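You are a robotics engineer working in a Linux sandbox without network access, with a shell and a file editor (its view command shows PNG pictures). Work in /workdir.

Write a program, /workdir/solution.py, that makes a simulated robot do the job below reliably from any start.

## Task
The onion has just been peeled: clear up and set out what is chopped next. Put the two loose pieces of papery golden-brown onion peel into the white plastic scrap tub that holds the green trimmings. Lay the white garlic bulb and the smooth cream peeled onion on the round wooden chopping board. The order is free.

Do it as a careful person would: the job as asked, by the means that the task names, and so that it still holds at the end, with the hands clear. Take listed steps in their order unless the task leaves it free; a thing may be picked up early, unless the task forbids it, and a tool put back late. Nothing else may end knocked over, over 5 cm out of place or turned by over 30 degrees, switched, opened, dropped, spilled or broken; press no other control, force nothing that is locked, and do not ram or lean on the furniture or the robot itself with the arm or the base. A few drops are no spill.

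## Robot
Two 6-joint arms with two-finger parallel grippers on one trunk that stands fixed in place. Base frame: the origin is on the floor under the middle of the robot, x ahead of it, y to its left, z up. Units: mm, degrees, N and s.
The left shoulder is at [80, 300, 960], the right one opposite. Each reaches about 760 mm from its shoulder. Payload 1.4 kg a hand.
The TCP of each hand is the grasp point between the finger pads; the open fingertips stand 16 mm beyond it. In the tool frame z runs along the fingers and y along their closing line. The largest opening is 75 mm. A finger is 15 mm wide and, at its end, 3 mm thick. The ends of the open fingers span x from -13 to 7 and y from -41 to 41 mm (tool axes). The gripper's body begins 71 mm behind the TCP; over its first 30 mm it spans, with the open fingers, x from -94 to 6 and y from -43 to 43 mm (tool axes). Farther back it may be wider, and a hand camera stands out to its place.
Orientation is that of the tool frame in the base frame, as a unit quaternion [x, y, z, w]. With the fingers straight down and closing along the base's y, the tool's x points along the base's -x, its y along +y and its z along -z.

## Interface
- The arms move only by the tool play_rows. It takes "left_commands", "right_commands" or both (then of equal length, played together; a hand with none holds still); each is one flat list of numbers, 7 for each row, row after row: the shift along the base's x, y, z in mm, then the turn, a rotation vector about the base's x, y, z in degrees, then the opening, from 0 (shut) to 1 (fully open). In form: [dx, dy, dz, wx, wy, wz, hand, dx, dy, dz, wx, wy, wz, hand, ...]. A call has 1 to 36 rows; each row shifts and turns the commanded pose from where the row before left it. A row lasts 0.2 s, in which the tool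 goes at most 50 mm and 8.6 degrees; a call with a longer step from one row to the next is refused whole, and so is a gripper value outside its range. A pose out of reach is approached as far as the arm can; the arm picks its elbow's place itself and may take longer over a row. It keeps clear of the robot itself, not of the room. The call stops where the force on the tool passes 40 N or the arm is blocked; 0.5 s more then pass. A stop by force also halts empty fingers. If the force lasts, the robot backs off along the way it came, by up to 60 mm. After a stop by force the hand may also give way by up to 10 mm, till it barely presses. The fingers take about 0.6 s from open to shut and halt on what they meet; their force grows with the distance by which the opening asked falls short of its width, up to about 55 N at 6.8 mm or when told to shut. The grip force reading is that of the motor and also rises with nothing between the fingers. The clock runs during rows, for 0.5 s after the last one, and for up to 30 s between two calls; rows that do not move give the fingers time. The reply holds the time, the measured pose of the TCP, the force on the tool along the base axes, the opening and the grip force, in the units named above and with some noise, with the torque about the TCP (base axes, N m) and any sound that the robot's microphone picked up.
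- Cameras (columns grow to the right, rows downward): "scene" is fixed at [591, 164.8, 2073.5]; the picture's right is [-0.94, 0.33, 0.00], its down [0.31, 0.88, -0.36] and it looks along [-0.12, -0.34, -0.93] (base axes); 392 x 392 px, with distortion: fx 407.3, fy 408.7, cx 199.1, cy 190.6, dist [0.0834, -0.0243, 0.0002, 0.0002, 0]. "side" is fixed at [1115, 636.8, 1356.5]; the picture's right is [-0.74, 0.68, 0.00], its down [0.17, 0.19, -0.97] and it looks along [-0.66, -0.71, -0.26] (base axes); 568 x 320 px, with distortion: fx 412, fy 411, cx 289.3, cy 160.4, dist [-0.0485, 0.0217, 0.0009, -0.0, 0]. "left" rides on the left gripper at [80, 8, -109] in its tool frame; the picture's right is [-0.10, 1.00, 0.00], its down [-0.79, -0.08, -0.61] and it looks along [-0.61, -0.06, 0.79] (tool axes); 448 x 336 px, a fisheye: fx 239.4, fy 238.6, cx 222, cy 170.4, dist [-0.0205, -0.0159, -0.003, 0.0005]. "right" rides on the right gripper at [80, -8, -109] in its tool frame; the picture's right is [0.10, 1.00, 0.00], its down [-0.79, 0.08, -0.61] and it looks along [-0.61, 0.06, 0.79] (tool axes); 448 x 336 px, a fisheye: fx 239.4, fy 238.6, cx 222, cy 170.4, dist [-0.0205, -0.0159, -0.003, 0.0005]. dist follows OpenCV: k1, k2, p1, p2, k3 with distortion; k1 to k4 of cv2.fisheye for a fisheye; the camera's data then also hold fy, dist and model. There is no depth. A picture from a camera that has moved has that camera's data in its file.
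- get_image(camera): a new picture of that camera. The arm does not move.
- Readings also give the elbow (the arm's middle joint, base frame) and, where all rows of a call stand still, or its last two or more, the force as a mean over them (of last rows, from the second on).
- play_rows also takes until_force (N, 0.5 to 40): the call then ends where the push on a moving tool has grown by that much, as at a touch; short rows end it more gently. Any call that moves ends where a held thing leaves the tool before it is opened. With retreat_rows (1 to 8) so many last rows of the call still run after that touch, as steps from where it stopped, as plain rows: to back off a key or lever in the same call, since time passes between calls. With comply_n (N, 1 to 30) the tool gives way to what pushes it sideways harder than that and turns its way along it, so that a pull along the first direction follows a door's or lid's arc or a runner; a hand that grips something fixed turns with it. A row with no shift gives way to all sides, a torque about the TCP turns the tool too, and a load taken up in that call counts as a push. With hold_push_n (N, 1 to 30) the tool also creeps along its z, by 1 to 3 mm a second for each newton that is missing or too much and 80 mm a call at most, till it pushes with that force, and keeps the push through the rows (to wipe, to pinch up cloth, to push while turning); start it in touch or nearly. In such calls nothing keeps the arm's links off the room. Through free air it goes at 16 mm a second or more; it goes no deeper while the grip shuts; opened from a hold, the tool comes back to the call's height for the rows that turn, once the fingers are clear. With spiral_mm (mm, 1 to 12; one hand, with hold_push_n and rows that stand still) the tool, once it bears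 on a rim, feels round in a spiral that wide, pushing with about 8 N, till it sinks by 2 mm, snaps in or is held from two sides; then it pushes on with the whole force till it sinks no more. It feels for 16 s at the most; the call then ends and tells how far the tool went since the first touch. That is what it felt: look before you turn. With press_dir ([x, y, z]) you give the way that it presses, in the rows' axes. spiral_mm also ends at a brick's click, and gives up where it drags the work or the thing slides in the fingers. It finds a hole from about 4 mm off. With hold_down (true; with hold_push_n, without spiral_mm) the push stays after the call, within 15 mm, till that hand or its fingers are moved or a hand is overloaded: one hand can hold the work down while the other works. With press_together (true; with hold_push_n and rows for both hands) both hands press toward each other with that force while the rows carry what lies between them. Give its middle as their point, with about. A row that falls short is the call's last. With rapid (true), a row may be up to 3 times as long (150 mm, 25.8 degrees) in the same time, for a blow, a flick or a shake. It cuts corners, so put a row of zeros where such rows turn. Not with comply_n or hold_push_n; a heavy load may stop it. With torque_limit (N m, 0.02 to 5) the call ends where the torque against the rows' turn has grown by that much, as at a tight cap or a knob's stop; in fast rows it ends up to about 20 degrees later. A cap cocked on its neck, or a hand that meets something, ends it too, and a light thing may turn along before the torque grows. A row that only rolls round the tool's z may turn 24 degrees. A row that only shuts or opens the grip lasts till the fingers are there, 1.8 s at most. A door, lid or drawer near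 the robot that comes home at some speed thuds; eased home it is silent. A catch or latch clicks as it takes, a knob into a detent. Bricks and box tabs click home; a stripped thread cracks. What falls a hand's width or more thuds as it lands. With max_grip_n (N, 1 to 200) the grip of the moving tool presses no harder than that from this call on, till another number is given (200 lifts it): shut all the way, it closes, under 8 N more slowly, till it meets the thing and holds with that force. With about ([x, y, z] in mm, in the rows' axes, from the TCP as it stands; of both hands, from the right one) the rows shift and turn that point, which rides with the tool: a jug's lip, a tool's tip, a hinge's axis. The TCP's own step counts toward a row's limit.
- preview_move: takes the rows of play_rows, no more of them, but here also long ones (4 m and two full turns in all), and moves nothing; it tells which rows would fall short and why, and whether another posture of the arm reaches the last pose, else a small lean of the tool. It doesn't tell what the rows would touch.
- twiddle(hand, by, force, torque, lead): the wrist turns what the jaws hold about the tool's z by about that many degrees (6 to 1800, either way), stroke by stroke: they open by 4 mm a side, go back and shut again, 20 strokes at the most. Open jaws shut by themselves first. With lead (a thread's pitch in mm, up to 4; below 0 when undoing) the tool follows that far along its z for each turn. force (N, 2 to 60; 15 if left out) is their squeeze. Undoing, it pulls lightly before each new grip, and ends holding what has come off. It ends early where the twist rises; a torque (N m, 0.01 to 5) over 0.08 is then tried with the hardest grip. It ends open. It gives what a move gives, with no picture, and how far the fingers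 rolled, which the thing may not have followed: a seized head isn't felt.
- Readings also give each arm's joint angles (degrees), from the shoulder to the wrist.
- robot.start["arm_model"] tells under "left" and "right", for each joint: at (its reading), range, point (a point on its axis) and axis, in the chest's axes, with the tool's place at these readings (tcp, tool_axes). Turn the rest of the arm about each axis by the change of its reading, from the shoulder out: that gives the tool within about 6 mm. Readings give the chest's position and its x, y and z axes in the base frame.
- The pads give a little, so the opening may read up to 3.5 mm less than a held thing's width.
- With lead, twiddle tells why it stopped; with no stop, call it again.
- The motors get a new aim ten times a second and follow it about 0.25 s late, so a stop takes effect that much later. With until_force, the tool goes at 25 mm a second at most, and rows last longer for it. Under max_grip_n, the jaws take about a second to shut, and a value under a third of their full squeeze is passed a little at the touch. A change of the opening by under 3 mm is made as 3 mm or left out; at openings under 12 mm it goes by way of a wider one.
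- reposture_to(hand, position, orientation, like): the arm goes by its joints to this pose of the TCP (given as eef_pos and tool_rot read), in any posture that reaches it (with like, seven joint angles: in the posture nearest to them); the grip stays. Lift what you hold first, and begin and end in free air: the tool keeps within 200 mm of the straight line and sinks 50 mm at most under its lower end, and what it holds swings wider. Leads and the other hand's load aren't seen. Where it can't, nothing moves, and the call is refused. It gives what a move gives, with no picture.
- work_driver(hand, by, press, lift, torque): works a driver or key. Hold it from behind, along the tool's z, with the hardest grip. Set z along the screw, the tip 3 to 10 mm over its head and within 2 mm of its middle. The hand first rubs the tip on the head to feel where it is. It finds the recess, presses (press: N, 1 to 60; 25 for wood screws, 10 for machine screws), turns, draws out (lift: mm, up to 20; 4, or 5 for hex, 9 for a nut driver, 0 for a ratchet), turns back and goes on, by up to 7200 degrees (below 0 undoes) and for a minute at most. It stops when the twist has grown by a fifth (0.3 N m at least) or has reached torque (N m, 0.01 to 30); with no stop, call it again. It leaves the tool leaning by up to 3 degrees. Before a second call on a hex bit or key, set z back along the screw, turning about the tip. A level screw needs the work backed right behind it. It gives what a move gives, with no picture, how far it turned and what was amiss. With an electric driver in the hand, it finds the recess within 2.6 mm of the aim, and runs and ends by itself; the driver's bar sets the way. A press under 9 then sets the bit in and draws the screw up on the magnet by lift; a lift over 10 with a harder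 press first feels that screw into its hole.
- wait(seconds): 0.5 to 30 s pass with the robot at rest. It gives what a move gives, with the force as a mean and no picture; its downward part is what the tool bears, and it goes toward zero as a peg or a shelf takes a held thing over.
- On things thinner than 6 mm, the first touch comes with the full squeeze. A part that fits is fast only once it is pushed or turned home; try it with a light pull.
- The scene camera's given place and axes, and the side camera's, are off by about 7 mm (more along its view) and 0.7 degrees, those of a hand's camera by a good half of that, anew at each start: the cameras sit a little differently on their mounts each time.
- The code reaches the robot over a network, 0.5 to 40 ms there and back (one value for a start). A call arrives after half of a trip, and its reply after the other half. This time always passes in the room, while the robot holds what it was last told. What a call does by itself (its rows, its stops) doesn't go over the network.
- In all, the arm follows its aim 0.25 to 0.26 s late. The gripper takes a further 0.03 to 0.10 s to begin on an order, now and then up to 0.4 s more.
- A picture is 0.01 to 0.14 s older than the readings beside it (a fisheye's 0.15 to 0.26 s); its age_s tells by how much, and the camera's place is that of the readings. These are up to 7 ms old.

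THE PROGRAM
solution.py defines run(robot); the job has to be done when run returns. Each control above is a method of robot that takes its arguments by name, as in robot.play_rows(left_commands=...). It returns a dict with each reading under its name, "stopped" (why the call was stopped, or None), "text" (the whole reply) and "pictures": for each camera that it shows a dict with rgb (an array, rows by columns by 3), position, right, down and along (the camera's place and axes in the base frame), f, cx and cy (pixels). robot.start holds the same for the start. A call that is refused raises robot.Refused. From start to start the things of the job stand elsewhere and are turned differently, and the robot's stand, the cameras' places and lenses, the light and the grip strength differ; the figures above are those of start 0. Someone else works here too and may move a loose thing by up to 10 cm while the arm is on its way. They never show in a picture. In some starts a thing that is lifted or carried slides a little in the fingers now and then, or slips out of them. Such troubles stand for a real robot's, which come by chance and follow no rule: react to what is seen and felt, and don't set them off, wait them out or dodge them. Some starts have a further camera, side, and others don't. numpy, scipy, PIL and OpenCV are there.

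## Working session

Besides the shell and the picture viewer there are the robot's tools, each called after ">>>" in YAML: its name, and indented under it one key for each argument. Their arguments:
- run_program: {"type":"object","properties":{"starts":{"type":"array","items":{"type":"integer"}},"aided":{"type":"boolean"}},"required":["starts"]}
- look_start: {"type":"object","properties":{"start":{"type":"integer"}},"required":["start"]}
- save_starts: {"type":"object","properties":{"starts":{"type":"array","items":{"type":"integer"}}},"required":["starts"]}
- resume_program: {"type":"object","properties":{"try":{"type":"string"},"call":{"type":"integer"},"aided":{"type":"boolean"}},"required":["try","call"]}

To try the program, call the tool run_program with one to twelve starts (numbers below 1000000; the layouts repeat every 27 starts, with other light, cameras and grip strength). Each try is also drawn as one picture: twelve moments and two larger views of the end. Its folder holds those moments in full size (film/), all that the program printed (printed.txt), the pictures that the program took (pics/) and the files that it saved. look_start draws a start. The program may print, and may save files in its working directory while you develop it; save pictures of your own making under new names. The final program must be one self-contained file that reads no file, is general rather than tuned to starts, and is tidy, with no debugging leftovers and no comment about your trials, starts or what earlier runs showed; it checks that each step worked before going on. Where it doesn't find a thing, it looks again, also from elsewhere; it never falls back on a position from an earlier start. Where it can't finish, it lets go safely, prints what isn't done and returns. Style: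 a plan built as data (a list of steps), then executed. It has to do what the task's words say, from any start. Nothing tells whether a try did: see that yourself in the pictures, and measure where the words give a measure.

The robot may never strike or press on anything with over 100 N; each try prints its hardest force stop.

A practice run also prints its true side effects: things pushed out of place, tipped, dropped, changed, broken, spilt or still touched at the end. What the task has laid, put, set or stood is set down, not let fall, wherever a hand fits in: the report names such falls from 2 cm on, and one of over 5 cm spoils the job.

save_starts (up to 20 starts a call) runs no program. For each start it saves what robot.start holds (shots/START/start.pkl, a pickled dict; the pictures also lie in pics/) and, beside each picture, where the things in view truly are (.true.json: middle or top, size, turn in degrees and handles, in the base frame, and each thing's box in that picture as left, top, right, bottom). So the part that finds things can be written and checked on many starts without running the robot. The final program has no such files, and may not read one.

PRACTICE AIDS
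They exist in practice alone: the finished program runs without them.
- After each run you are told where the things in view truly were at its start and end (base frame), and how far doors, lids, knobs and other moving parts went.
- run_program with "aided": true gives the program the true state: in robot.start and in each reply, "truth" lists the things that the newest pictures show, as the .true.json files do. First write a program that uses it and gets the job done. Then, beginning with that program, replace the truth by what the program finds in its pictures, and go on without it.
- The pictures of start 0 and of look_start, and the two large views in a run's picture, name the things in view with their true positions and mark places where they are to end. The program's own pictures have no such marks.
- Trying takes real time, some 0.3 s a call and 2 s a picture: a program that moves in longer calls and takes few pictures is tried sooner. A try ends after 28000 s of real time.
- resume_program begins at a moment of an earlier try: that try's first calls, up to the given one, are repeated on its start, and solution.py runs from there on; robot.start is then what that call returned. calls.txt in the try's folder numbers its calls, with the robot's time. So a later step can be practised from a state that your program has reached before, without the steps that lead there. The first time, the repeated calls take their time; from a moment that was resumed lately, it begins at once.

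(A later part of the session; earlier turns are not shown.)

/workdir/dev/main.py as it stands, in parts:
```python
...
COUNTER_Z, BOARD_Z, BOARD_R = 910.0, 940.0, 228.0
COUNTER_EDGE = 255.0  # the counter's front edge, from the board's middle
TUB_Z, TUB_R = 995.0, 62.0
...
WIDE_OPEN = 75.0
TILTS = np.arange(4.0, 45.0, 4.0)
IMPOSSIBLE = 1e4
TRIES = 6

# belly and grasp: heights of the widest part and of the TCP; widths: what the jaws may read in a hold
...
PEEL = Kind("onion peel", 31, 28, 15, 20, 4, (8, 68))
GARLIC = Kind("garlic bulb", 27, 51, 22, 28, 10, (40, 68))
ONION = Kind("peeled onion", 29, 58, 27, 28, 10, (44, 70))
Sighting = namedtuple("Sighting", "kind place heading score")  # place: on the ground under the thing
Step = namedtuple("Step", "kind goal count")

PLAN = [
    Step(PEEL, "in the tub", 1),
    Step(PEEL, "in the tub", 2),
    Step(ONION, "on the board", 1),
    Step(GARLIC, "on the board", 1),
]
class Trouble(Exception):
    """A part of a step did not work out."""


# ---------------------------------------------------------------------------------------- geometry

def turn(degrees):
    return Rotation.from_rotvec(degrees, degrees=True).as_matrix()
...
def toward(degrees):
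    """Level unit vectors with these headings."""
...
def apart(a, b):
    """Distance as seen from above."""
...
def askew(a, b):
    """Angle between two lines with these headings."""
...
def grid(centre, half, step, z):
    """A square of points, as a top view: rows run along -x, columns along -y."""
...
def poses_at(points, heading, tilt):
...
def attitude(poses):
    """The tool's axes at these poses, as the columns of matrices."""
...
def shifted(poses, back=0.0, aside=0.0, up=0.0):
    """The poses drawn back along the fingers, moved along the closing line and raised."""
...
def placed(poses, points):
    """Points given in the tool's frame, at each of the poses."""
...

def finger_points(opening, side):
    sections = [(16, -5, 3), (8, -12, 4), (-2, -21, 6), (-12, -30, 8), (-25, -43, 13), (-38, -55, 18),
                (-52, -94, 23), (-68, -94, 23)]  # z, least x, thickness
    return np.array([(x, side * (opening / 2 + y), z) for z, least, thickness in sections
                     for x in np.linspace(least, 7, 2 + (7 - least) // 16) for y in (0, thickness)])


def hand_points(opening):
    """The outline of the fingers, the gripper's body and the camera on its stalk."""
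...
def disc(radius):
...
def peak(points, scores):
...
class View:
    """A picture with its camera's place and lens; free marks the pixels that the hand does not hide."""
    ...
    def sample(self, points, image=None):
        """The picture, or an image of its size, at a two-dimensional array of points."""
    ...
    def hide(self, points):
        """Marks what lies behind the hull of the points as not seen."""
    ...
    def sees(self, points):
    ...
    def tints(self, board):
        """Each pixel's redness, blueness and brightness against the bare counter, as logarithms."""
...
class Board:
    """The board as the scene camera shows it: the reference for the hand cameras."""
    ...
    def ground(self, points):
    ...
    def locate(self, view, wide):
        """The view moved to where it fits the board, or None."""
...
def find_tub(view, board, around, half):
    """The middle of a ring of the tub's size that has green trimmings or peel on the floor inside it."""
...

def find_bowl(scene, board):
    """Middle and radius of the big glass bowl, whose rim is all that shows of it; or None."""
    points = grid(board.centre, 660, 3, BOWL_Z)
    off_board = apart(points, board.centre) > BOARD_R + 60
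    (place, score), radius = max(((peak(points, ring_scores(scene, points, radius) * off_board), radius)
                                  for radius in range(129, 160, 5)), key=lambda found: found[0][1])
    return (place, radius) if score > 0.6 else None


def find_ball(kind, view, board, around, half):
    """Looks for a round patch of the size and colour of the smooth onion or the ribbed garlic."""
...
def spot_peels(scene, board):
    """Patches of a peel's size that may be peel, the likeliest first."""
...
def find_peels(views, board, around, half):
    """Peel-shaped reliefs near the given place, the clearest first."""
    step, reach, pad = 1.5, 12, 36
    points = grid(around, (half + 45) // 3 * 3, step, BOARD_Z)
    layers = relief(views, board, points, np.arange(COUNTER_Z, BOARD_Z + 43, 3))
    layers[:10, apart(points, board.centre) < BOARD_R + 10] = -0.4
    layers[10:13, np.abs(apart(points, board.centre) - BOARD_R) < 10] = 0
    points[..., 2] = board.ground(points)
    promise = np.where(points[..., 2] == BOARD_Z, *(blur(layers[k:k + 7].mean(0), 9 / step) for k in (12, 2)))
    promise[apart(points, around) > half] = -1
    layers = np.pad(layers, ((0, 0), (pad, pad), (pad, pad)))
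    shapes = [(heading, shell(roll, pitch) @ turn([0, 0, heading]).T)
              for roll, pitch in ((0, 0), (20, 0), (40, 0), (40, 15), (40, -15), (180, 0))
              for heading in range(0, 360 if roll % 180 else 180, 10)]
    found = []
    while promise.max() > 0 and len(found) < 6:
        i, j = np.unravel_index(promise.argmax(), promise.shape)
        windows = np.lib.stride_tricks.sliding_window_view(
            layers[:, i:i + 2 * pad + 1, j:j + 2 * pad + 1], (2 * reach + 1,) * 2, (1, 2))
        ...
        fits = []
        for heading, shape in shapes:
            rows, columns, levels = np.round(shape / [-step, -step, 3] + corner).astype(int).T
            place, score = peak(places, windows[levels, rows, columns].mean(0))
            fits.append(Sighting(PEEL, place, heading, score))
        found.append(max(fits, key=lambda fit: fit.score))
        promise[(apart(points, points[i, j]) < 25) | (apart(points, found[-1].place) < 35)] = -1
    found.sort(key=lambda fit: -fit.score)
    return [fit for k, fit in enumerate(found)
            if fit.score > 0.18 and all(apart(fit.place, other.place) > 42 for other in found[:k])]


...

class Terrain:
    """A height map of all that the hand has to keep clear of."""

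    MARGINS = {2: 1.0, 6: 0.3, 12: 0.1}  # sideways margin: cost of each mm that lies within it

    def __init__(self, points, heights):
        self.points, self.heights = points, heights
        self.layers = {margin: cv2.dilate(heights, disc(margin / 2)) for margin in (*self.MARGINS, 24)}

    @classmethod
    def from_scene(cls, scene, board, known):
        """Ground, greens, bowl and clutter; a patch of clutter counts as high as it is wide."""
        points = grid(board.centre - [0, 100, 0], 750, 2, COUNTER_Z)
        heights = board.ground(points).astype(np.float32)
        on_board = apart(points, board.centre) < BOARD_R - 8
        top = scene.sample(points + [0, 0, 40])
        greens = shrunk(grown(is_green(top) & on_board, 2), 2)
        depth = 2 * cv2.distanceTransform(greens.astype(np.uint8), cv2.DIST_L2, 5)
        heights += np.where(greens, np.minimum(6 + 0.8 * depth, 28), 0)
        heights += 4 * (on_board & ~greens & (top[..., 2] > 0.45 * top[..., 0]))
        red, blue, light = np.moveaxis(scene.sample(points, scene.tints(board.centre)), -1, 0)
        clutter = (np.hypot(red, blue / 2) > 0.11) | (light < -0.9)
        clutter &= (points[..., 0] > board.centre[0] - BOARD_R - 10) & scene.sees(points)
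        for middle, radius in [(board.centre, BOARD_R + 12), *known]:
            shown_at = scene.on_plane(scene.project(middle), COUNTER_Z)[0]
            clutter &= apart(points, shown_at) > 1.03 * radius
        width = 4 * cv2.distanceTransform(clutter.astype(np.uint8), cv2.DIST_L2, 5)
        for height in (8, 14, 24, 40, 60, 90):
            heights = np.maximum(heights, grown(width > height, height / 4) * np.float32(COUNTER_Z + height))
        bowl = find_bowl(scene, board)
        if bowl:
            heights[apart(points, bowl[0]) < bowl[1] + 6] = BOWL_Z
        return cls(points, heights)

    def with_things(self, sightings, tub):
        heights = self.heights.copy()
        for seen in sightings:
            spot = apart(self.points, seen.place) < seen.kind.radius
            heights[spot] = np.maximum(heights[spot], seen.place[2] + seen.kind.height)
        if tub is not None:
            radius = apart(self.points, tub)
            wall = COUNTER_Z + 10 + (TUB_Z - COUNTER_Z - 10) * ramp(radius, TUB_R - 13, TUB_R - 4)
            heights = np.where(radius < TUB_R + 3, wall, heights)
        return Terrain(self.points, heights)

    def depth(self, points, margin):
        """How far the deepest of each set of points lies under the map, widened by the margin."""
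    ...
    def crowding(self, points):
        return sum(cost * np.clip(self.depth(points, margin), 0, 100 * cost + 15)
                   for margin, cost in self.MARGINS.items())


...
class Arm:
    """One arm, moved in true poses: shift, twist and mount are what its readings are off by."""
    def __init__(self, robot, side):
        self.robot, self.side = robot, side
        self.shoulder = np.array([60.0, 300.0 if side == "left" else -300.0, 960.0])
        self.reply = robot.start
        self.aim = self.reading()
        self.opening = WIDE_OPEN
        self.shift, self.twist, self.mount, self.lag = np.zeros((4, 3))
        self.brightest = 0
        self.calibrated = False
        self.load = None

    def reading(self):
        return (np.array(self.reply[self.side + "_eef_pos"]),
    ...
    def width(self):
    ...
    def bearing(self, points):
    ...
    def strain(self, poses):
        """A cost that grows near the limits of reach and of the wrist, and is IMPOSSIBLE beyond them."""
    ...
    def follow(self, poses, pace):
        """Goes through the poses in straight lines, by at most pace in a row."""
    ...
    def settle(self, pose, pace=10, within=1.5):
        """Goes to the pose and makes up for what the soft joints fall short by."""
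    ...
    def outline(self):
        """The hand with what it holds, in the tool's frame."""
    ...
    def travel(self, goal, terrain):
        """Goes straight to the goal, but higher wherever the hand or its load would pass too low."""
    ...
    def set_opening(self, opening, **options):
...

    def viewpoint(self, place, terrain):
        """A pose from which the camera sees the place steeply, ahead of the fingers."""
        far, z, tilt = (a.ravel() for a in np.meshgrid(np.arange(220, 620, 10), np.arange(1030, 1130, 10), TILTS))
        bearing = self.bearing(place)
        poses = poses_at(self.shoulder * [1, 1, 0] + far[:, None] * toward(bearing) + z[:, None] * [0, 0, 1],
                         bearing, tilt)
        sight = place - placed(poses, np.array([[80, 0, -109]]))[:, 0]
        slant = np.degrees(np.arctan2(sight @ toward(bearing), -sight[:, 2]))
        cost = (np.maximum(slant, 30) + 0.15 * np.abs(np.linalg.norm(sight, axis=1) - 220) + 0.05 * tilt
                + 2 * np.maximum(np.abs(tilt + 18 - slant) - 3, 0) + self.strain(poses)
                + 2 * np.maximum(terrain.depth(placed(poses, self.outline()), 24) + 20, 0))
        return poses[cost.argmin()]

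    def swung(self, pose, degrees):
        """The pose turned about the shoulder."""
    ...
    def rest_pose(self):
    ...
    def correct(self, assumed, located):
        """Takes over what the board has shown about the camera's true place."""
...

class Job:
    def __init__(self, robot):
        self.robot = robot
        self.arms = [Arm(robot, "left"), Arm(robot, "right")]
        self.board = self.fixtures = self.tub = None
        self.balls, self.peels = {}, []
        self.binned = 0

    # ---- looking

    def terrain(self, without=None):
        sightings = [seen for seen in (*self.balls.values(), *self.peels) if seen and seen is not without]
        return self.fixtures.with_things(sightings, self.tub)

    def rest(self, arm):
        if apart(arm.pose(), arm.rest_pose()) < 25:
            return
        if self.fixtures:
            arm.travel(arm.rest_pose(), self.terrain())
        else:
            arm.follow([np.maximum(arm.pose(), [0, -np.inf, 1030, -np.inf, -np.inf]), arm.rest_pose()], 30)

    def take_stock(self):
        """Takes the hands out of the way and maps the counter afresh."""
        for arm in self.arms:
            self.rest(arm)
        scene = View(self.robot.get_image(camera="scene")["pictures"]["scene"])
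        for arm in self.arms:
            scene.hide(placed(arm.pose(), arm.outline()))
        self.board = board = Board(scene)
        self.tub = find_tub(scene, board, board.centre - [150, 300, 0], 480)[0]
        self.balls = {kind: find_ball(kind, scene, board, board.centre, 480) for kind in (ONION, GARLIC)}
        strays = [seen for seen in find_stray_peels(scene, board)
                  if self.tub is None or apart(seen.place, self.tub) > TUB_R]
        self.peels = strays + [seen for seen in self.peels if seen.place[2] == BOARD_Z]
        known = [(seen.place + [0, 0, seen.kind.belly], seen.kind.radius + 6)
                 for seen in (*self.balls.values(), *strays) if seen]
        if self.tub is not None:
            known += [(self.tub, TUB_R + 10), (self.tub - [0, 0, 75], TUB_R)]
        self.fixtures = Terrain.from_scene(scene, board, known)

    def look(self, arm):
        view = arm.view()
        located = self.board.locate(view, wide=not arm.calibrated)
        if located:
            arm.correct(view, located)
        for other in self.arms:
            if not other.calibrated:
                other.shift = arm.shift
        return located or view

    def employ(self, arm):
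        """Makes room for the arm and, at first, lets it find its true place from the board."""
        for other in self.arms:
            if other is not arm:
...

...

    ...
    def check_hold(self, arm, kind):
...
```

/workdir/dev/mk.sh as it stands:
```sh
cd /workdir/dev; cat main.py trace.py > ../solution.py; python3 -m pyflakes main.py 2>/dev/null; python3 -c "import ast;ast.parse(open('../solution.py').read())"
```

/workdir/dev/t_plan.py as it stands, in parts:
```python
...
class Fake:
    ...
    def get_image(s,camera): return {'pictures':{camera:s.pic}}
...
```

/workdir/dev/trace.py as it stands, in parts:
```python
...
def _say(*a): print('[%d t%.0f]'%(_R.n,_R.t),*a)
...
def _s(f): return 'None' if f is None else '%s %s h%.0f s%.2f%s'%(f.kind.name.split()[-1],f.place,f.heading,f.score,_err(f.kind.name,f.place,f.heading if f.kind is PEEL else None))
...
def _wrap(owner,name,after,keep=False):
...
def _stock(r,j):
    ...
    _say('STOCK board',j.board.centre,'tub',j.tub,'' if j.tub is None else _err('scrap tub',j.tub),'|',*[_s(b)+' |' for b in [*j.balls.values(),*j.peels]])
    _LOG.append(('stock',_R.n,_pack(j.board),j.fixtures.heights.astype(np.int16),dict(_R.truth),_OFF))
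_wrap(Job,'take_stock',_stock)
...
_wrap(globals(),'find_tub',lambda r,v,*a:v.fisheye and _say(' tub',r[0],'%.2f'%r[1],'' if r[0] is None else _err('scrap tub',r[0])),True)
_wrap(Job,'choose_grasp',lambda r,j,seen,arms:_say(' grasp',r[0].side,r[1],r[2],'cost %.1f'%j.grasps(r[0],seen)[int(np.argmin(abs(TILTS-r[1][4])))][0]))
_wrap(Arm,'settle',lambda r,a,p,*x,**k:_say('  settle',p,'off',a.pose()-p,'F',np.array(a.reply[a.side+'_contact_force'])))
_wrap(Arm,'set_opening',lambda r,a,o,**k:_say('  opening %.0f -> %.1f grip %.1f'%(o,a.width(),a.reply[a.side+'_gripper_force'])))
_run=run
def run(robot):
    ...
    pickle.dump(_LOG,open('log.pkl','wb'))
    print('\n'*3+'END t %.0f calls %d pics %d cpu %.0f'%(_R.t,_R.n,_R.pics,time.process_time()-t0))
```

```bash
cd /workdir/dev && python3 - <<'EOF'
s=open('main.py').read()
def rep(a,b,n=1):
    global s
    assert s.count(a)==n,(a,s.count(a)); s=s.replace(a,b)
def between(a,b,new):
    global s
    i=s.index(a); j=s.index(b,i) if b else len(s); s=s[:i]+new+s[j:]
rep('''    promise[apart(points, around) > half] = -1
''','''    promise[(apart(points, around) > half) | (points[..., 0] < board.centre[0] - COUNTER_EDGE)] = -1
''')
rep('''    return [fit for k, fit in enumerate(found)
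            if fit.score > 0.18 and all(apart(fit.place, other.place) > 42 for other in found[:k])]
''','''    return [fit for k, fit in enumerate(found) if fit.score > (0.17 if fit.place[2] == BOARD_Z else 0.5)
            and all(apart(fit.place, other.place) > 42 for other in found[:k])]
''')
between('class Terrain:','    @classmethod','''class Terrain:
    """Height maps of what the hand must keep clear of, and of the chopped greens, which it should."""

    MARGINS = {2: 1.0, 6: 0.3, 12: 0.1}  # sideways margin: cost of each mm that lies within it

    def __init__(self, points, heights, greens):
        self.points, self.heights, self.greens = points, heights, greens
        self.layers = {margin: cv2.dilate(np.maximum(heights, greens), disc(margin / 2))
                       for margin in (*self.MARGINS, 24)}
        self.layers[0] = heights

''')
rep('''        heights += np.where(greens, np.minimum(6 + 0.8 * depth, 28), 0)
        heights += 4 * (on_board & ~greens & (top[..., 2] > 0.45 * top[..., 0]))
''','''        crumbs = on_board & (top[..., 2] > 0.45 * top[..., 0])
        greens = heights + np.where(greens, np.minimum(6 + 0.8 * depth, 28), 4 * crumbs).astype(np.float32)
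''')
rep('return cls(points, heights)','return cls(points, heights, greens)')
rep('return Terrain(self.points, heights)','return Terrain(self.points, heights, self.greens)')
rep('''        return sum(cost * np.clip(self.depth(points, margin), 0, 100 * cost + 15)
                   for margin, cost in self.MARGINS.items())
''','''        return IMPOSSIBLE * (self.depth(points, 0) > 5) + sum(
            cost * np.clip(self.depth(points, margin), 0, 100 * cost + 15) for margin, cost in self.MARGINS.items())
''')
rep('''        self.load = None

    def reading''','''        self.load = self.held = None

    def reading''')
rep('''Step = namedtuple("Step", "kind goal count")
''','''Held = namedtuple("Held", "seen pose")  # a thing in the hand: where it lay, and the pose of the grasp
Step = namedtuple("Step", "kind goal count")
''')
between('class Job:',None,'''class Job:
    def __init__(self, robot):
        self.robot = robot
        self.arms = [Arm(robot, "left"), Arm(robot, "right")]
        self.board = self.fixtures = self.tub = None
        self.balls = {ONION: None, GARLIC: None}
        self.peels, self.spots = [], []
        self.binned, self.laid = 0, set()

    # ---- looking

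    def terrain(self, without=None):
        sightings = [seen for seen in (*self.balls.values(), *self.peels) if seen and seen is not without]
        return self.fixtures.with_things(sightings, self.tub)

    def rest(self, arm):
        if apart(arm.pose(), arm.rest_pose()) < 25:
            return
        if self.fixtures:
            arm.travel(arm.rest_pose(), self.terrain())
        else:
            arm.follow([np.maximum(arm.pose(), [0, -np.inf, 1030, -np.inf, -np.inf]), arm.rest_pose()], 30)

    def take_stock(self):
        """Takes the hands out of the way and maps the counter afresh."""
        for arm in self.arms:
            self.rest(arm)
        scene = View(self.robot.get_image(camera="scene")["pictures"]["scene"])
        for arm in self.arms:
            scene.hide(placed(arm.pose(), arm.outline()))
        self.board = board = Board(scene)
        self.tub = find_tub(scene, board, board.centre - [150, 300, 0], 480)[0]
        self.balls = {kind: find_ball(kind, scene, board, board.centre, 480) or seen
                      for kind, seen in self.balls.items()}
        self.hide_others(scene)
        self.spots = spot_peels(scene, board)
        strays = [seen for seen in self.spots if seen.place[2] == COUNTER_Z and seen.score > 0.5]
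        self.peels = strays + [seen for seen in self.peels if seen.place[2] == BOARD_Z
                               or all(apart(seen.place, stray.place) > 100 for stray in strays)]
        known = [(seen.place + [0, 0, seen.kind.belly], seen.kind.radius + 6)
                 for seen in (*self.balls.values(), *self.peels) if seen]
        if self.tub is not None:
            known += [(self.tub, TUB_R + 10), (self.tub - [0, 0, 75], TUB_R)]
        self.fixtures = Terrain.from_scene(scene, board, known)

    def hide_others(self, view):
        """Blanks the onion, the garlic and the tub, so that they are not taken for peel."""
        for seen in filter(None, self.balls.values()):
            view.hide(outline_of(seen))
        if self.tub is not None:
            rim = TUB_R * toward(np.arange(0, 360, 30))
            view.hide(self.tub + np.vstack([rim, 0.8 * rim + [0, 0, COUNTER_Z - TUB_Z]]))

    def look(self, arm):
        view = arm.view()
        located = self.board.locate(view, wide=not arm.calibrated)
        if located:
            arm.correct(view, located)
        for other in self.arms:
            if not other.calibrated:
                other.shift = arm.shift
        return located or view

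    def employ(self, arm):
        """Makes room for the arm and, at first, lets it find its true place from the board."""
        for other in self.arms:
            if other is not arm:
                self.rest(other)
        for inward in (110, 50, 160):
            if not arm.calibrated:
                place = self.board.centre - inward * toward(arm.bearing(self.board.centre))
                arm.travel(arm.viewpoint(place, self.terrain()), self.terrain())
                self.look(arm)
        if not arm.calibrated:
            raise Trouble(f"the {arm.side} camera cannot make out the board")

    def nearest_arm(self, place):
        arm = min(self.arms, key=lambda arm: apart(arm.shoulder, place))
        self.employ(arm)
        return arm

    def look_at(self, arm, place, swings=(0,)):
        terrain = self.terrain()
        pose, views = arm.viewpoint(place, terrain), []
        for swing in swings:
            arm.travel(arm.swung(pose, swing), terrain)
            views.append(self.look(arm))
        return views

    def search_places(self):
        """Places that cover the near part of the board and the counter beside it."""
        offsets = [(-110, -50), (-20, -110), (-140, 80), (20, 10), (-150, -270), (-190, 230), (-150, -440)]
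        places = self.board.centre + np.c_[offsets, np.zeros(len(offsets))]
        places[:, 2] = self.board.ground(places)
        return list(places)

    def peels_in(self, views, place, half):
        for view in views:
            self.hide_others(view)
        return find_peels(views + [self.board.scene], self.board, place, half)

    def seek_peel(self):
        """Looks where peel was seen or may be, and then all over; a peel on the counter comes first."""
        visited = []
        for place in [seen.place for seen in self.peels + self.spots] + self.search_places():
            if any(apart(place, other) < 50 for other in visited):
                continue
            visited.append(place)
            found = self.peels_in(self.look_at(self.nearest_arm(place), place + [0, 0, 10], (-7, 0, 7)), place, 150)
            self.peels = found + [seen for seen in self.peels if apart(seen.place, place) > 50
                                  and all(apart(seen.place, other.place) > 42 for other in found)]
            if found:
                return found[0]
        raise Missing("no more peel is to be seen")

    def seek_ball(self, kind):
        seen = self.balls[kind]
        for place in ([seen.place] if seen else []) + self.search_places()[::-1]:
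            view, = self.look_at(self.nearest_arm(place), place + [0, 0, kind.belly])
            self.balls[kind] = find_ball(kind, view, self.board, place, 130)
            if self.balls[kind]:
                return self.balls[kind]
        raise Missing(f"the {kind.name} is not to be seen")

    def seek_tub(self, arm):
        for place in ([] if self.tub is None else [self.tub]) + self.search_places()[:-4:-2]:
            view, = self.look_at(arm, np.r_[place[:2], TUB_Z - 20])
            tub = find_tub(view, self.board, place, 125)[0]
            if tub is not None:
                self.tub = tub
                return
        raise Missing("the tub is not to be seen")

    def replace(self, old, new):
        if old.kind is PEEL:
            self.peels = ([new] if new else []) + [seen for seen in self.peels if seen is not old]
        else:
            self.balls[old.kind] = new

    # ---- planning

    def grasps(self, arm, seen, planned):
        """For each of the TILTS the best grasp, as (cost, pose, opening); one like the planned is preferred."""
        terrain = self.terrain(without=seen)
        heading = arm.bearing(seen.place) + np.arange(-84, 85, 6.0)[:, None]
        poses = poses_at(seen.place + [0, 0, seen.kind.grasp] - 4 * toward(heading), heading, TILTS)
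        passed = [poses, shifted(poses, up=14), shifted(poses, HOVER, SIDESTEP), shifted(poses, HOVER, -SIDESTEP)]
        base = (arm.strain(np.array(passed)).max(0)
                + ((heading - arm.bearing(seen.place)) / 45) ** 2 + ((TILTS - 20) / 20) ** 2)
        if planned is not None:
            base = base + np.minimum(((heading - planned[3]) / 30) ** 2, 4)
        across, openings = 2 * seen.kind.radius, (WIDE_OPEN,)
        if seen.kind is PEEL:
            off = askew(heading, seen.heading)
            across, openings = np.hypot(62 * np.sin(np.radians(off)), 41 * np.cos(np.radians(off))), (WIDE_OPEN, 66, 58)
            base = base + np.minimum(off / 14, 3.5) ** 2
        costs = np.array([base + np.clip((across + 26 - opening) / 8, 0, None) ** 2
                          + terrain.crowding(placed(poses, hand_points(opening)))
                          + terrain.crowding(placed(shifted(poses, 30), hand_points(opening))) for opening in openings])
        best = [np.unravel_index(costs[..., k].argmin(), costs.shape[:2]) for k in range(len(TILTS))]
        return [(costs[o, h, k], poses[h, k], openings[o]) for k, (o, h) in enumerate(best)]

    def set_downs(self, arm, seen):
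        """For each of the TILTS the best place to set the thing down, as (cost, pose).

        The onion and the garlic go on the board, a peel to where both arms reach it well.
        """
        terrain, kind, centre = self.terrain(without=seen), seen.kind, self.board.centre
        spots = (grid((480, 0), 140, 14, 0) if kind is PEEL else grid(centre, 180, 15, 0)).reshape(-1, 3)
        spots[:, 2] = self.board.ground(spots)
        rim = BOARD_R - apart(spots, centre)
        if kind is PEEL:
            fit = (np.abs(rim) > 45) & (spots[:, 0] > centre[0] - COUNTER_EDGE + 45)
            cost = np.clip(np.max([apart(spots, a.shoulder) for a in self.arms], 0) - 480, 0, None) / 8
        else:
            fit, cost = rim > 50, np.clip((95 - rim) / 15, 0, None) ** 2
        cost = cost + apart(spots, seen.place) / 150
        for room, weight in ((6, 30), (20, 4), (35, 2)):
            ring = np.vstack([scale * toward(np.arange(0, 360, 12)) for scale in np.linspace(0, kind.radius + room, 7)])
            cost = cost + weight * (terrain.depth(spots[:, None] + ring, 2) > 1)
        order = np.argsort(np.where(fit, cost + np.clip(apart(spots, arm.shoulder) - 480, 0, None) / 10, np.inf))[:60]
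        spots, cost = spots[order, None, None], cost[order, None, None]
        heading = arm.bearing(spots) + np.arange(-30, 31, 15.0)[:, None]
        poses = poses_at(spots + [0, 0, kind.grasp] - 4 * toward(heading), heading, TILTS)
        cost = (cost + ((heading - (0 if kind is PEEL else arm.bearing(spots))) / 30) ** 2
                + arm.strain(np.array([poses, shifted(poses, up=25), shifted(poses, HOVER)])).max(0)
                + terrain.crowding(placed(poses, hand_points(WIDE_OPEN))))
        return [(cost[..., k].min(), peak(poses[..., k, :], -cost[..., k])[0]) for k in range(len(TILTS))]

    def way_into_tub(self, arm, outline, leeway):
        """The poses over the tub and for letting go, as low in it as the hand fits; or None."""
        terrain, lowest = self.terrain(), COUNTER_Z + (36, 48)[min(self.binned, 1)]
        swing, tilt, ahead, rise = (a.ravel() for a in np.meshgrid(
            (-15, 0, 15), TILTS, np.arange(-16, 17, 4), np.arange(0, leeway + 1, 3)))
        heading = arm.bearing(self.tub) + swing
        inside = poses_at([*self.tub[:2], lowest] + ahead[:, None] * toward(heading) + rise[:, None] * [0, 0, 1],
                          heading, tilt)
        above = poses_at(self.tub + [0, 0, 38] + (ahead / 2 - 6)[:, None] * toward(heading), heading, tilt)
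        cost = (np.maximum(arm.strain(inside), arm.strain(above)) + rise / 4 + (swing / 15) ** 2
                + ((tilt - arm.pose()[4]) / 25) ** 2)
        for share in (0, 0.25, 0.5):
            points = placed(inside + share * (above - inside), outline)
            cost = cost + terrain.crowding(points) / 2 + IMPOSSIBLE * (terrain.depth(points, 2) > 0)
        return (above[cost.argmin()], inside[cost.argmin()]) if cost.min() < IMPOSSIBLE else None

    def reaches_tub(self, arm):
        if self.tub is None:
            return arm is min(self.arms, key=lambda other: apart(other.shoulder, self.search_places()[-1]))
        return self.way_into_tub(arm, hand_points(54), 9) is not None

    def choose_grasp(self, seen, arms, planned=None):
        """The best (arm, pose, opening), with regard to where the thing has to go from there."""
        options = []
        for arm in arms:
            if seen.kind is PEEL and self.reaches_tub(arm):
                onward = np.zeros(len(TILTS))
            else:
                onward = [cost + 10 for cost, _ in self.set_downs(arm, seen)]
            options += [(cost + more, arm, pose, opening)
                        for (cost, pose, opening), more in zip(self.grasps(arm, seen, planned), onward)]
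        cost, *best = min(options, key=lambda option: option[0])
        if cost >= IMPOSSIBLE:
            raise Trouble(f"no hand can get at the {seen.kind.name}")
        return best

    # ---- acting

    def inspect(self, arm, seen, pose):
        """Comes close over the thing and finds it once more; None if it is no longer there."""
        arm.travel(shifted(pose, HOVER), self.terrain())
        if seen.kind is not PEEL:
            arm.follow([shifted(pose, 62)], 15)
            return find_ball(seen.kind, self.look(arm), self.board, seen.place, 42)
        views = []
        for back, aside in ((HOVER, SIDESTEP), (HOVER, -SIDESTEP), (50, 0)):
            arm.follow([shifted(pose, back, aside)], 20)
            views.append(self.look(arm))
        return next(iter(self.peels_in(views, seen.place, 30)), None)

    def pick_up(self, seen):
        """Takes the thing and lifts it; returns the arm."""
        kind = seen.kind
        arm, pose, opening = self.choose_grasp(seen, self.arms)
        self.employ(arm)
        for _ in range(3):
            fresh = self.inspect(arm, seen, pose)
            if fresh is None:
                raise Trouble(f"the {kind.name} is no longer where it was")
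            self.replace(seen, fresh)
            seen, planned = fresh, pose
            _, pose, opening = self.choose_grasp(seen, [arm], planned)
            if apart(pose, planned) < 15 and np.abs(pose - planned)[3:].max() < 25:
                break
        else:
            raise Trouble(f"the place of the {kind.name} is not certain")
        arm.opening = opening
        arm.settle(shifted(pose, 42), within=2.5)
        arm.follow([shifted(pose, 8)], 10)
        arm.settle(pose, 5)
        arm.set_opening(0, max_grip_n=kind.grip)
        arm.set_opening(0)
        if not kind.widths[0] < arm.width() < kind.widths[1]:
            raise Trouble(f"the fingers missed the {kind.name}")
        self.replace(seen, None)
        self.laid.discard(kind)
        arm.held = Held(seen, arm.pose())
        arm.load = (outline_of(seen) - arm.pose()[:3]) @ attitude(arm.pose())
        arm.lag = np.zeros(3)
        arm.follow([shifted(pose, up=14), shifted(pose, 30, up=14)], 8)
        arm.check_hold()
        return arm

    def set_down(self, arm):
        """Sets the held thing down on a free place."""
        seen, grasp = arm.held
        cost, pose = self.set_downs(arm, seen)[np.abs(TILTS - grasp[4]).argmin()]
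        if cost >= IMPOSSIBLE:
            raise Trouble(f"there is no place for the {seen.kind.name}")
        self.lower(arm, pose[:3] + 4 * toward(pose[3]) - [0, 0, seen.kind.grasp], pose[3])
        self.laid.add(seen.kind)

    def lower(self, arm, place, heading):
        """Stands the held thing on the place as it stood before, and draws the hand back."""
        seen, grasp = arm.held
        swing = heading - grasp[3]
        pose = poses_at(place + turn([0, 0, swing]) @ (grasp[:3] - seen.place) + [0, 0, 0.5], heading, grasp[4])
        arm.travel(shifted(pose, 15, up=14), self.terrain())
        self.look(arm)
        arm.follow([shifted(pose, up=8)], 8)
        arm.settle(pose, 4)
        arm.check_hold()
        arm.let_go(WIDE_OPEN)
        self.replace(seen, Sighting(seen.kind, place, seen.heading + swing, 0))
        arm.follow([shifted(pose, 10, up=6), shifted(pose, HOVER)], 12)

    def put_in_tub(self, arm):
        """Lowers the held peel into the tub and lets go; False if the tub is out of this arm's reach."""
        for _ in range(4):
            self.seek_tub(arm)
            opening = arm.width() + 12
            way = self.way_into_tub(arm, np.vstack([hand_points(opening), arm.load]), 21)
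            if way is None:
                return False
            arm.travel(way[0], self.terrain())
            arm.settle(way[0], within=3)
            tub = find_tub(self.look(arm), self.board, self.tub, 20)[0]
            if tub is not None:
                break
        else:
            raise Trouble("the tub does not show under the hand")
        above, inside = (pose + np.r_[tub - self.tub, 0, 0] for pose in way)
        self.tub = tub
        arm.settle(above, within=2.5)
        arm.settle((above + inside) / 2, within=2.5)
        arm.settle(inside, 8, within=2)
        arm.check_hold()
        arm.let_go(opening)
        arm.follow([above], 10)
        arm.set_opening(WIDE_OPEN)
        if not shows_peel(self.look(arm), self.board, self.tub):
            raise Trouble("the peel does not show in the tub")
        self.binned += 1
        return True

    def carry_out(self, step):
        seen = self.seek_peel() if step.kind is PEEL else self.seek_ball(step.kind)
        if not self.holds(step):
            arm = self.pick_up(seen)
            if not (step.kind is PEEL and self.reaches_tub(arm) and self.put_in_tub(arm)):
                self.set_down(arm)

    def holds(self, step):
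        """Whether the step is done: no peel that was binned lies outside; what was laid was seen to stay."""
        if step.kind is PEEL:
            return min(self.binned, PEELS - len(self.peels)) >= step.count
        seen = self.balls[step.kind]
        return (step.kind in self.laid and seen is not None and seen.score > 0
                and apart(seen.place, self.board.centre) < BOARD_R - 25)

    def recover(self, arm):
        """Frees the hand: what it still holds goes back to where it lay."""
        if arm.held and arm.width() < arm.held.seen.kind.widths[0]:
            arm.held = arm.load = None
        if arm.held:
            try:
                self.lower(arm, arm.held.seen.place, arm.held.pose[3])
            except (Trouble, self.robot.Refused) as trouble:
                print(trouble)
        if arm.pose()[2] < TUB_Z + 20:
            arm.let_go(max(arm.width() + 10, 50))
            arm.follow([shifted(arm.pose(), 10, up=10), shifted(arm.pose(), 45, up=20)], 10)
        arm.let_go(WIDE_OPEN)


def run(robot):
    job, tries, undone = Job(robot), Counter(), PLAN
    for _ in range(TRIES * (len(PLAN) + 1)):
        step = None
        try:
            for arm in job.arms:
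                if arm.held or arm.opening < WIDE_OPEN:
                    job.recover(arm)
            job.take_stock()
            undone = [step for step in PLAN if not job.holds(step)]
            step = next((step for step in undone if tries[step] < TRIES), None)
            if step is None:
                break
            tries[step] += 1
            job.carry_out(step)
        except (Trouble, robot.Refused) as trouble:
            print(trouble)
            tries[step] += 2 * isinstance(trouble, Missing)
    for step in undone:
        print(f"not done: {step.kind.name} {step.count} {step.goal}")
''')
rep('''    def viewpoint(self''','''    def check_hold(self):
        kind = self.held.seen.kind
        if self.width() < kind.widths[0]:
            raise Trouble(f"the {kind.name} has slipped from the fingers")

    def let_go(self, opening):
        self.set_opening(min(self.width() + 8, opening))
        self.held = self.load = None
        self.set_opening(opening)

    def viewpoint(self''')
rep('''    """A part of a step did not work out."""
''','''    """A part of a step did not work out."""


class Missing(Trouble):
    """A thing was looked for all over, in vain."""
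''')
rep('''TILTS = np.arange''','''HOVER, SIDESTEP = 75.0, 22.0  # from a grasp to the poses for a close look
TILTS = np.arange''')
rep('''TRIES = 6
''','''PEELS = 2
TRIES = 7
''')
rep('''def finger_points(''','''def outline_of(seen):
    kind = seen.kind
    rings = ((0.3, 0), (0.75, 0.3 * kind.belly), (1, kind.belly), (0.8, 0.85 * kind.height), (0.3, kind.height))
    return seen.place + np.vstack([kind.radius * scale * toward(np.arange(0, 360, 30)) + [0, 0, z]
                                   for scale, z in rings])


def finger_points(''')
rep('''def find_bowl(''','''def shows_peel(view, board, tub):
    """Whether a good patch of brown shows down in the tub."""
    points = grid(tub, TUB_R, 1, COUNTER_Z + 25)
    red, blue, _ = np.moveaxis(view.sample(points, view.tints(board.centre)), -1, 0)
    brown = (red > 0.12) & (blue < -0.3) & view.sees(points) & (apart(points, tub) < TUB_R - 8)
    return brown.sum() > 250


def find_bowl(''')
open('main.py','w').write(s)
EOF
cat t_plan.py
```

```text
from t_find import *
class Fake:
    def __init__(s,st): s.start=st
    def get_image(s,camera): return {'pictures':{camera:s.pic}}
def job(s):
    st=load(s); R=Fake(st); v,T=scene(s); R.pic=dict(v.picture,position=v.position); j=Job(R); j.rest=lambda a:None; j.take_stock(); return j,T
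if __name__=='__main__':
  for s in range(27):
    j,T=job(s); t0=time.time()
    if s==0: print([a.strain(a.rest_pose()) for a in j.arms])
    j.peels=[Sighting(PEEL,np.r_[t['centre'][:2],940],t['yaw'],1) for t in T if t['name']=='onion peel']
    j.balls={k:Sighting(k,np.r_[get(T,k.name)[:2],910],0,1) for k in (ONION,GARLIC)}
    line=f'{s} tub '+' '.join('-' if (w:=j.way_into_tub(a,hand_points(54))) is None else 'z%d t%d'%(w[1][2],w[1][4]) for a in j.arms)
    for seen in [*j.peels,*j.balls.values()]:
        try:
            a,p,o=j.choose_grasp(seen,j.arms); k=int(np.argmin(abs(TILTS-p[4]))); c=j.grasps(a,seen)[k][0]
            line+=f' | {a.side[0]} h{p[3]-a.bearing(p):.0f} t{p[4]:.0f} c{c:.0f}'+(f' o{o:.0f} off{askew(p[3],seen.heading):.0f}' if seen.kind is PEEL else '')
            if seen.kind is not PEEL or not j.reaches_tub(a):
                c,q=j.set_downs(a,seen)[k]; line+=f' ->{(q[:2]-(0 if seen.kind is PEEL else j.board.centre[:2])).round()} c{c:.0f}'
                if seen.kind is not PEEL: j.replace(seen,Sighting(seen.kind,np.r_[q[:2],940],0,1))
            if seen.kind is PEEL: j.replace(seen,None)
        except Trouble as e: line+=f' | {e}'
    print(line,'%.1fs'%(time.time()-t0))
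```

```bash
cd /workdir/dev && python3 - <<'EOF'
s=open('main.py').read()
def rep(a,b,n=1):
    global s
    assert s.count(a)==n,(a,s.count(a)); s=s.replace(a,b)
rep('''            if found:
                return found[0]
        raise Missing("no more''','''            if found or self.binned >= PEELS:
                return next(iter(found), None)
        raise Missing("no more''')
rep('''        if not self.holds(step):
            arm = self.pick_up''','''        if seen and not self.holds(step):
            arm = self.pick_up''')
open('main.py','w').write(s)
s=open('t_plan.py').read()
s=s.replace('hand_points(54))','hand_points(54),9)').replace('j.grasps(a,seen)','j.grasps(a,seen,None)').replace(",'%.1fs'%(time.time()-t0))",")")
open('t_plan.py','w').write(s)
s=open('trace.py').read()
s=s.replace("lambda r,j,seen,arms:","lambda r,j,seen,arms,pl=None:").replace("j.grasps(r[0],seen)","j.grasps(r[0],seen,None)")
s=s.replace("_run=run","_wrap(globals(),'shows_peel',lambda r,*a:_say(' shows_peel',r),True)\n_run=run")
s=s.replace("    _LOG.append(('stock'","    _say('  spots',*[_s(b)+' |' for b in j.spots])\n    _LOG.append(('stock'")
s=s.replace("print('\\n'*3+'END","print('\\n'*30+'END")
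open('trace.py','w').write(s)
EOF
python3 t_plan.py
```

```text
[array(0.9), array(0.9)]
0 tub - z949 t16 | r h-54 t40 c5 o75 off23 | r h42 t44 c7 o75 off25 | r h0 t28 c1 ->[-93. -92.] c1 | l h18 t24 c1 ->[-153.    2.] c2
1 tub - z946 t28 | l h48 t44 c18 o75 off77 ->[434.  56.] c7 | l h24 t32 c1 o75 off1 ->[434.  56.] c7 | l h0 t20 c1 ->[-124.  -60.] c1 | l h-42 t20 c1 ->[-154.   29.] c3
2 tub - z949 t16 | l h36 t28 c1 o75 off4 ->[434.   1.] c9 | l h-60 t40 c7 o75 off29 ->[434.   1.] c8 | l h0 t28 c1 ->[-109.  -59.] c1 | l h-30 t20 c1 ->[-124.   30.] c3
3 tub - z946 t20 | l h42 t40 c4 o75 off13 ->[462.  42.] c7 | r h-30 t44 c3 o75 off13 | r h0 t40 c2 ->[-108.  -77.] c1 | l h6 t24 c1 ->[-154.   17.] c2
4 tub - z946 t20 | l h42 t24 c1 o75 off6 ->[434. -27.] c6 | l h42 t44 c7 o75 off29 ->[434. -27.] c6 | l h0 t28 c1 ->[-109.  -74.] c1 | l h-30 t20 c1 ->[-139.   15.] c3
5 tub z952 t36 z952 t36 | l h-42 t44 c22 o58 off16 | l h-0 t32 c0 o75 off1 | l h-42 t28 c2 ->[-109.  -60.] c1 | l h-42 t20 c1 ->[-154.   44.] c3
6 tub - z949 t20 | r h0 t44 c5 o75 off7 | r h-18 t36 c1 o75 off0 | r h0 t40 c2 ->[-138.  -33.] c2 | l h-0 t20 c0 ->[-139.   61.] c4
7 tub - z949 t16 | r h18 t44 c9 o75 off34 | r h-30 t44 c4 o75 off20 | l h0 t40 c2 ->[ -34. -118.] c1 | l h-12 t20 c0 ->[-124.  -28.] c3
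8 tub z955 t40 z949 t12 | l h-48 t44 c3 o75 off13 | l h12 t24 c0 o75 off3 | l h0 t36 c2 ->[ 11. -45.] c2 | l h-36 t28 c2 ->[-94. -60.] c2
9 tub - z949 t16 | l h60 t40 c3 o75 off10 ->[434. -27.] c6 | l h0 t40 c1 o75 off4 ->[434. -27.] c7 | l h0 t28 c1 ->[-109.  -74.] c1 | l h-30 t20 c1 ->[-139.   74.] c5
10 tub - z949 t20 | l h-54 t44 c5 o75 off20 ->[434.  14.] c9 | l h6 t32 c0 o75 off3 ->[434.  14.] c9 | l h0 t28 c1 ->[-79. -45.] c2 | l h-18 t24 c2 ->[-154.   15.] c2
11 tub - z955 t40 | r h48 t40 c4 o75 off17 | r h42 t44 c14 o75 off41 | r h0 t24 c1 ->[-109.  -91.] c1 | l h0 t40 c1 ->[-153.   18.] c3
12 tub - z952 t24 | r h-30 t44 c12 o75 off39 | r h-36 t44 c13 o75 off43 | l h0 t44 c5 ->[-64. -44.] c2 | l h-6 t20 c0 ->[-139.   31.] c3
13 tub - z949 t20 | l h-0 t36 c1 o66 off1 ->[434.  14.] c4 | l h60 t44 c5 o75 off18 ->[434.  14.] c3 | l h0 t24 c1 ->[-109.  -75.] c1 | l h-42 t20 c1 ->[-154.   14.] c2
14 tub - z946 t20 | l h18 t24 c0 o75 off0 ->[434. -27.] c6 | l h0 t24 c0 o75 off2 ->[434. -27.] c7 | l h0 t28 c1 ->[ -94. -119.] c2 | l h-30 t20 c1 ->[-139.   45.] c3
15 tub - z949 t16 | l h-60 t44 c7 o75 off25 ->[434.  14.] c3 | l h24 t40 c1 o66 off1 ->[434.  14.] c4 | l h0 t24 c1 ->[-109.  -75.] c1 | l h-42 t20 c1 ->[-154.   14.] c2
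16 tub - z949 t16 | l h-48 t24 c2 o75 off9 ->[434. -27.] c7 | l h-42 t44 c5 o75 off21 ->[434. -27.] c7 | l h0 t28 c1 ->[-109.  -74.] c1 | l h-30 t40 c2 ->[ -34. -134.] c2
17 tub - z949 t16 | l h6 t24 c0 o75 off1 ->[434. -27.] c6 | l h-42 t44 c7 o75 off27 ->[434. -27.] c6 | l h0 t28 c1 ->[-109.  -74.] c1 | l h-30 t20 c1 ->[-139.   59.] c4
18 tub - z946 t20 | l h-48 t24 c1 o75 off4 ->[434. -27.] c7 | l h-36 t44 c12 o75 off41 ->[434. -27.] c6 | l h0 t28 c1 ->[-94. -89.] c1 | l h-24 t24 c1 ->[-139.   15.] c3
19 tub - z949 t20 | l h6 t36 c2 o66 off8 ->[462. 126.] c14 | r h-36 t44 c5 o75 off22 | r h-6 t44 c3 ->[-138.  -48.] c3 | l h-0 t24 c1 ->[-139.   46.] c3
20 tub z946 t36 z946 t28 | l h-30 t24 c1 o75 off2 | l h-30 t40 c15 o75 off57 | l h0 t24 c1 ->[-94. -90.] c1 | l h-36 t24 c2 ->[-154.   -1.] c2
21 tub - z946 t20 | l h-6 t24 c0 o75 off1 ->[434. -27.] c6 | l h-36 t40 c2 o75 off8 ->[434. -27.] c7 | l h0 t28 c1 ->[-109.  -74.] c1 | l h-30 t20 c1 ->[-139.   15.] c3
22 tub z949 t36 z952 t24 | l h36 t28 c1 o75 off5 | l h-42 t40 c2 o75 off7 | l h0 t20 c1 ->[-124.  -45.] c2 | l h-42 t24 c1 ->[-139.   59.] c4
23 tub - z949 t16 | l h0 t24 c0 o75 off3 ->[434. -27.] c7 | l h-42 t44 c13 o75 off43 ->[434. -27.] c7 | l h0 t28 c1 ->[-94. -89.] c1 | l h-24 t24 c2 ->[-139.   59.] c4
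24 tub - z949 t20 | r h48 t40 c4 o75 off19 | r h42 t40 c2 o75 off10 | r h-0 t32 c2 ->[-109.  -77.] c1 | l h-0 t28 c1 ->[-153.   17.] c3
25 tub - z946 t20 | r h42 t44 c6 o75 off28 | r h-48 t44 c8 o75 off32 | r h0 t40 c2 ->[-108.  -77.] c1 | l h6 t20 c1 ->[-154.   17.] c2
26 tub - z946 t20 | r h24 t44 c6 o75 off27 | r h-24 t36 c1 o75 off4 | r h-0 t44 c3 ->[-123.  -92.] c3 | l h-6 t20 c0 ->[-154.    1.] c2
```

```bash
cd /workdir && sh dev/mk.sh
```

```text
(no output)
```

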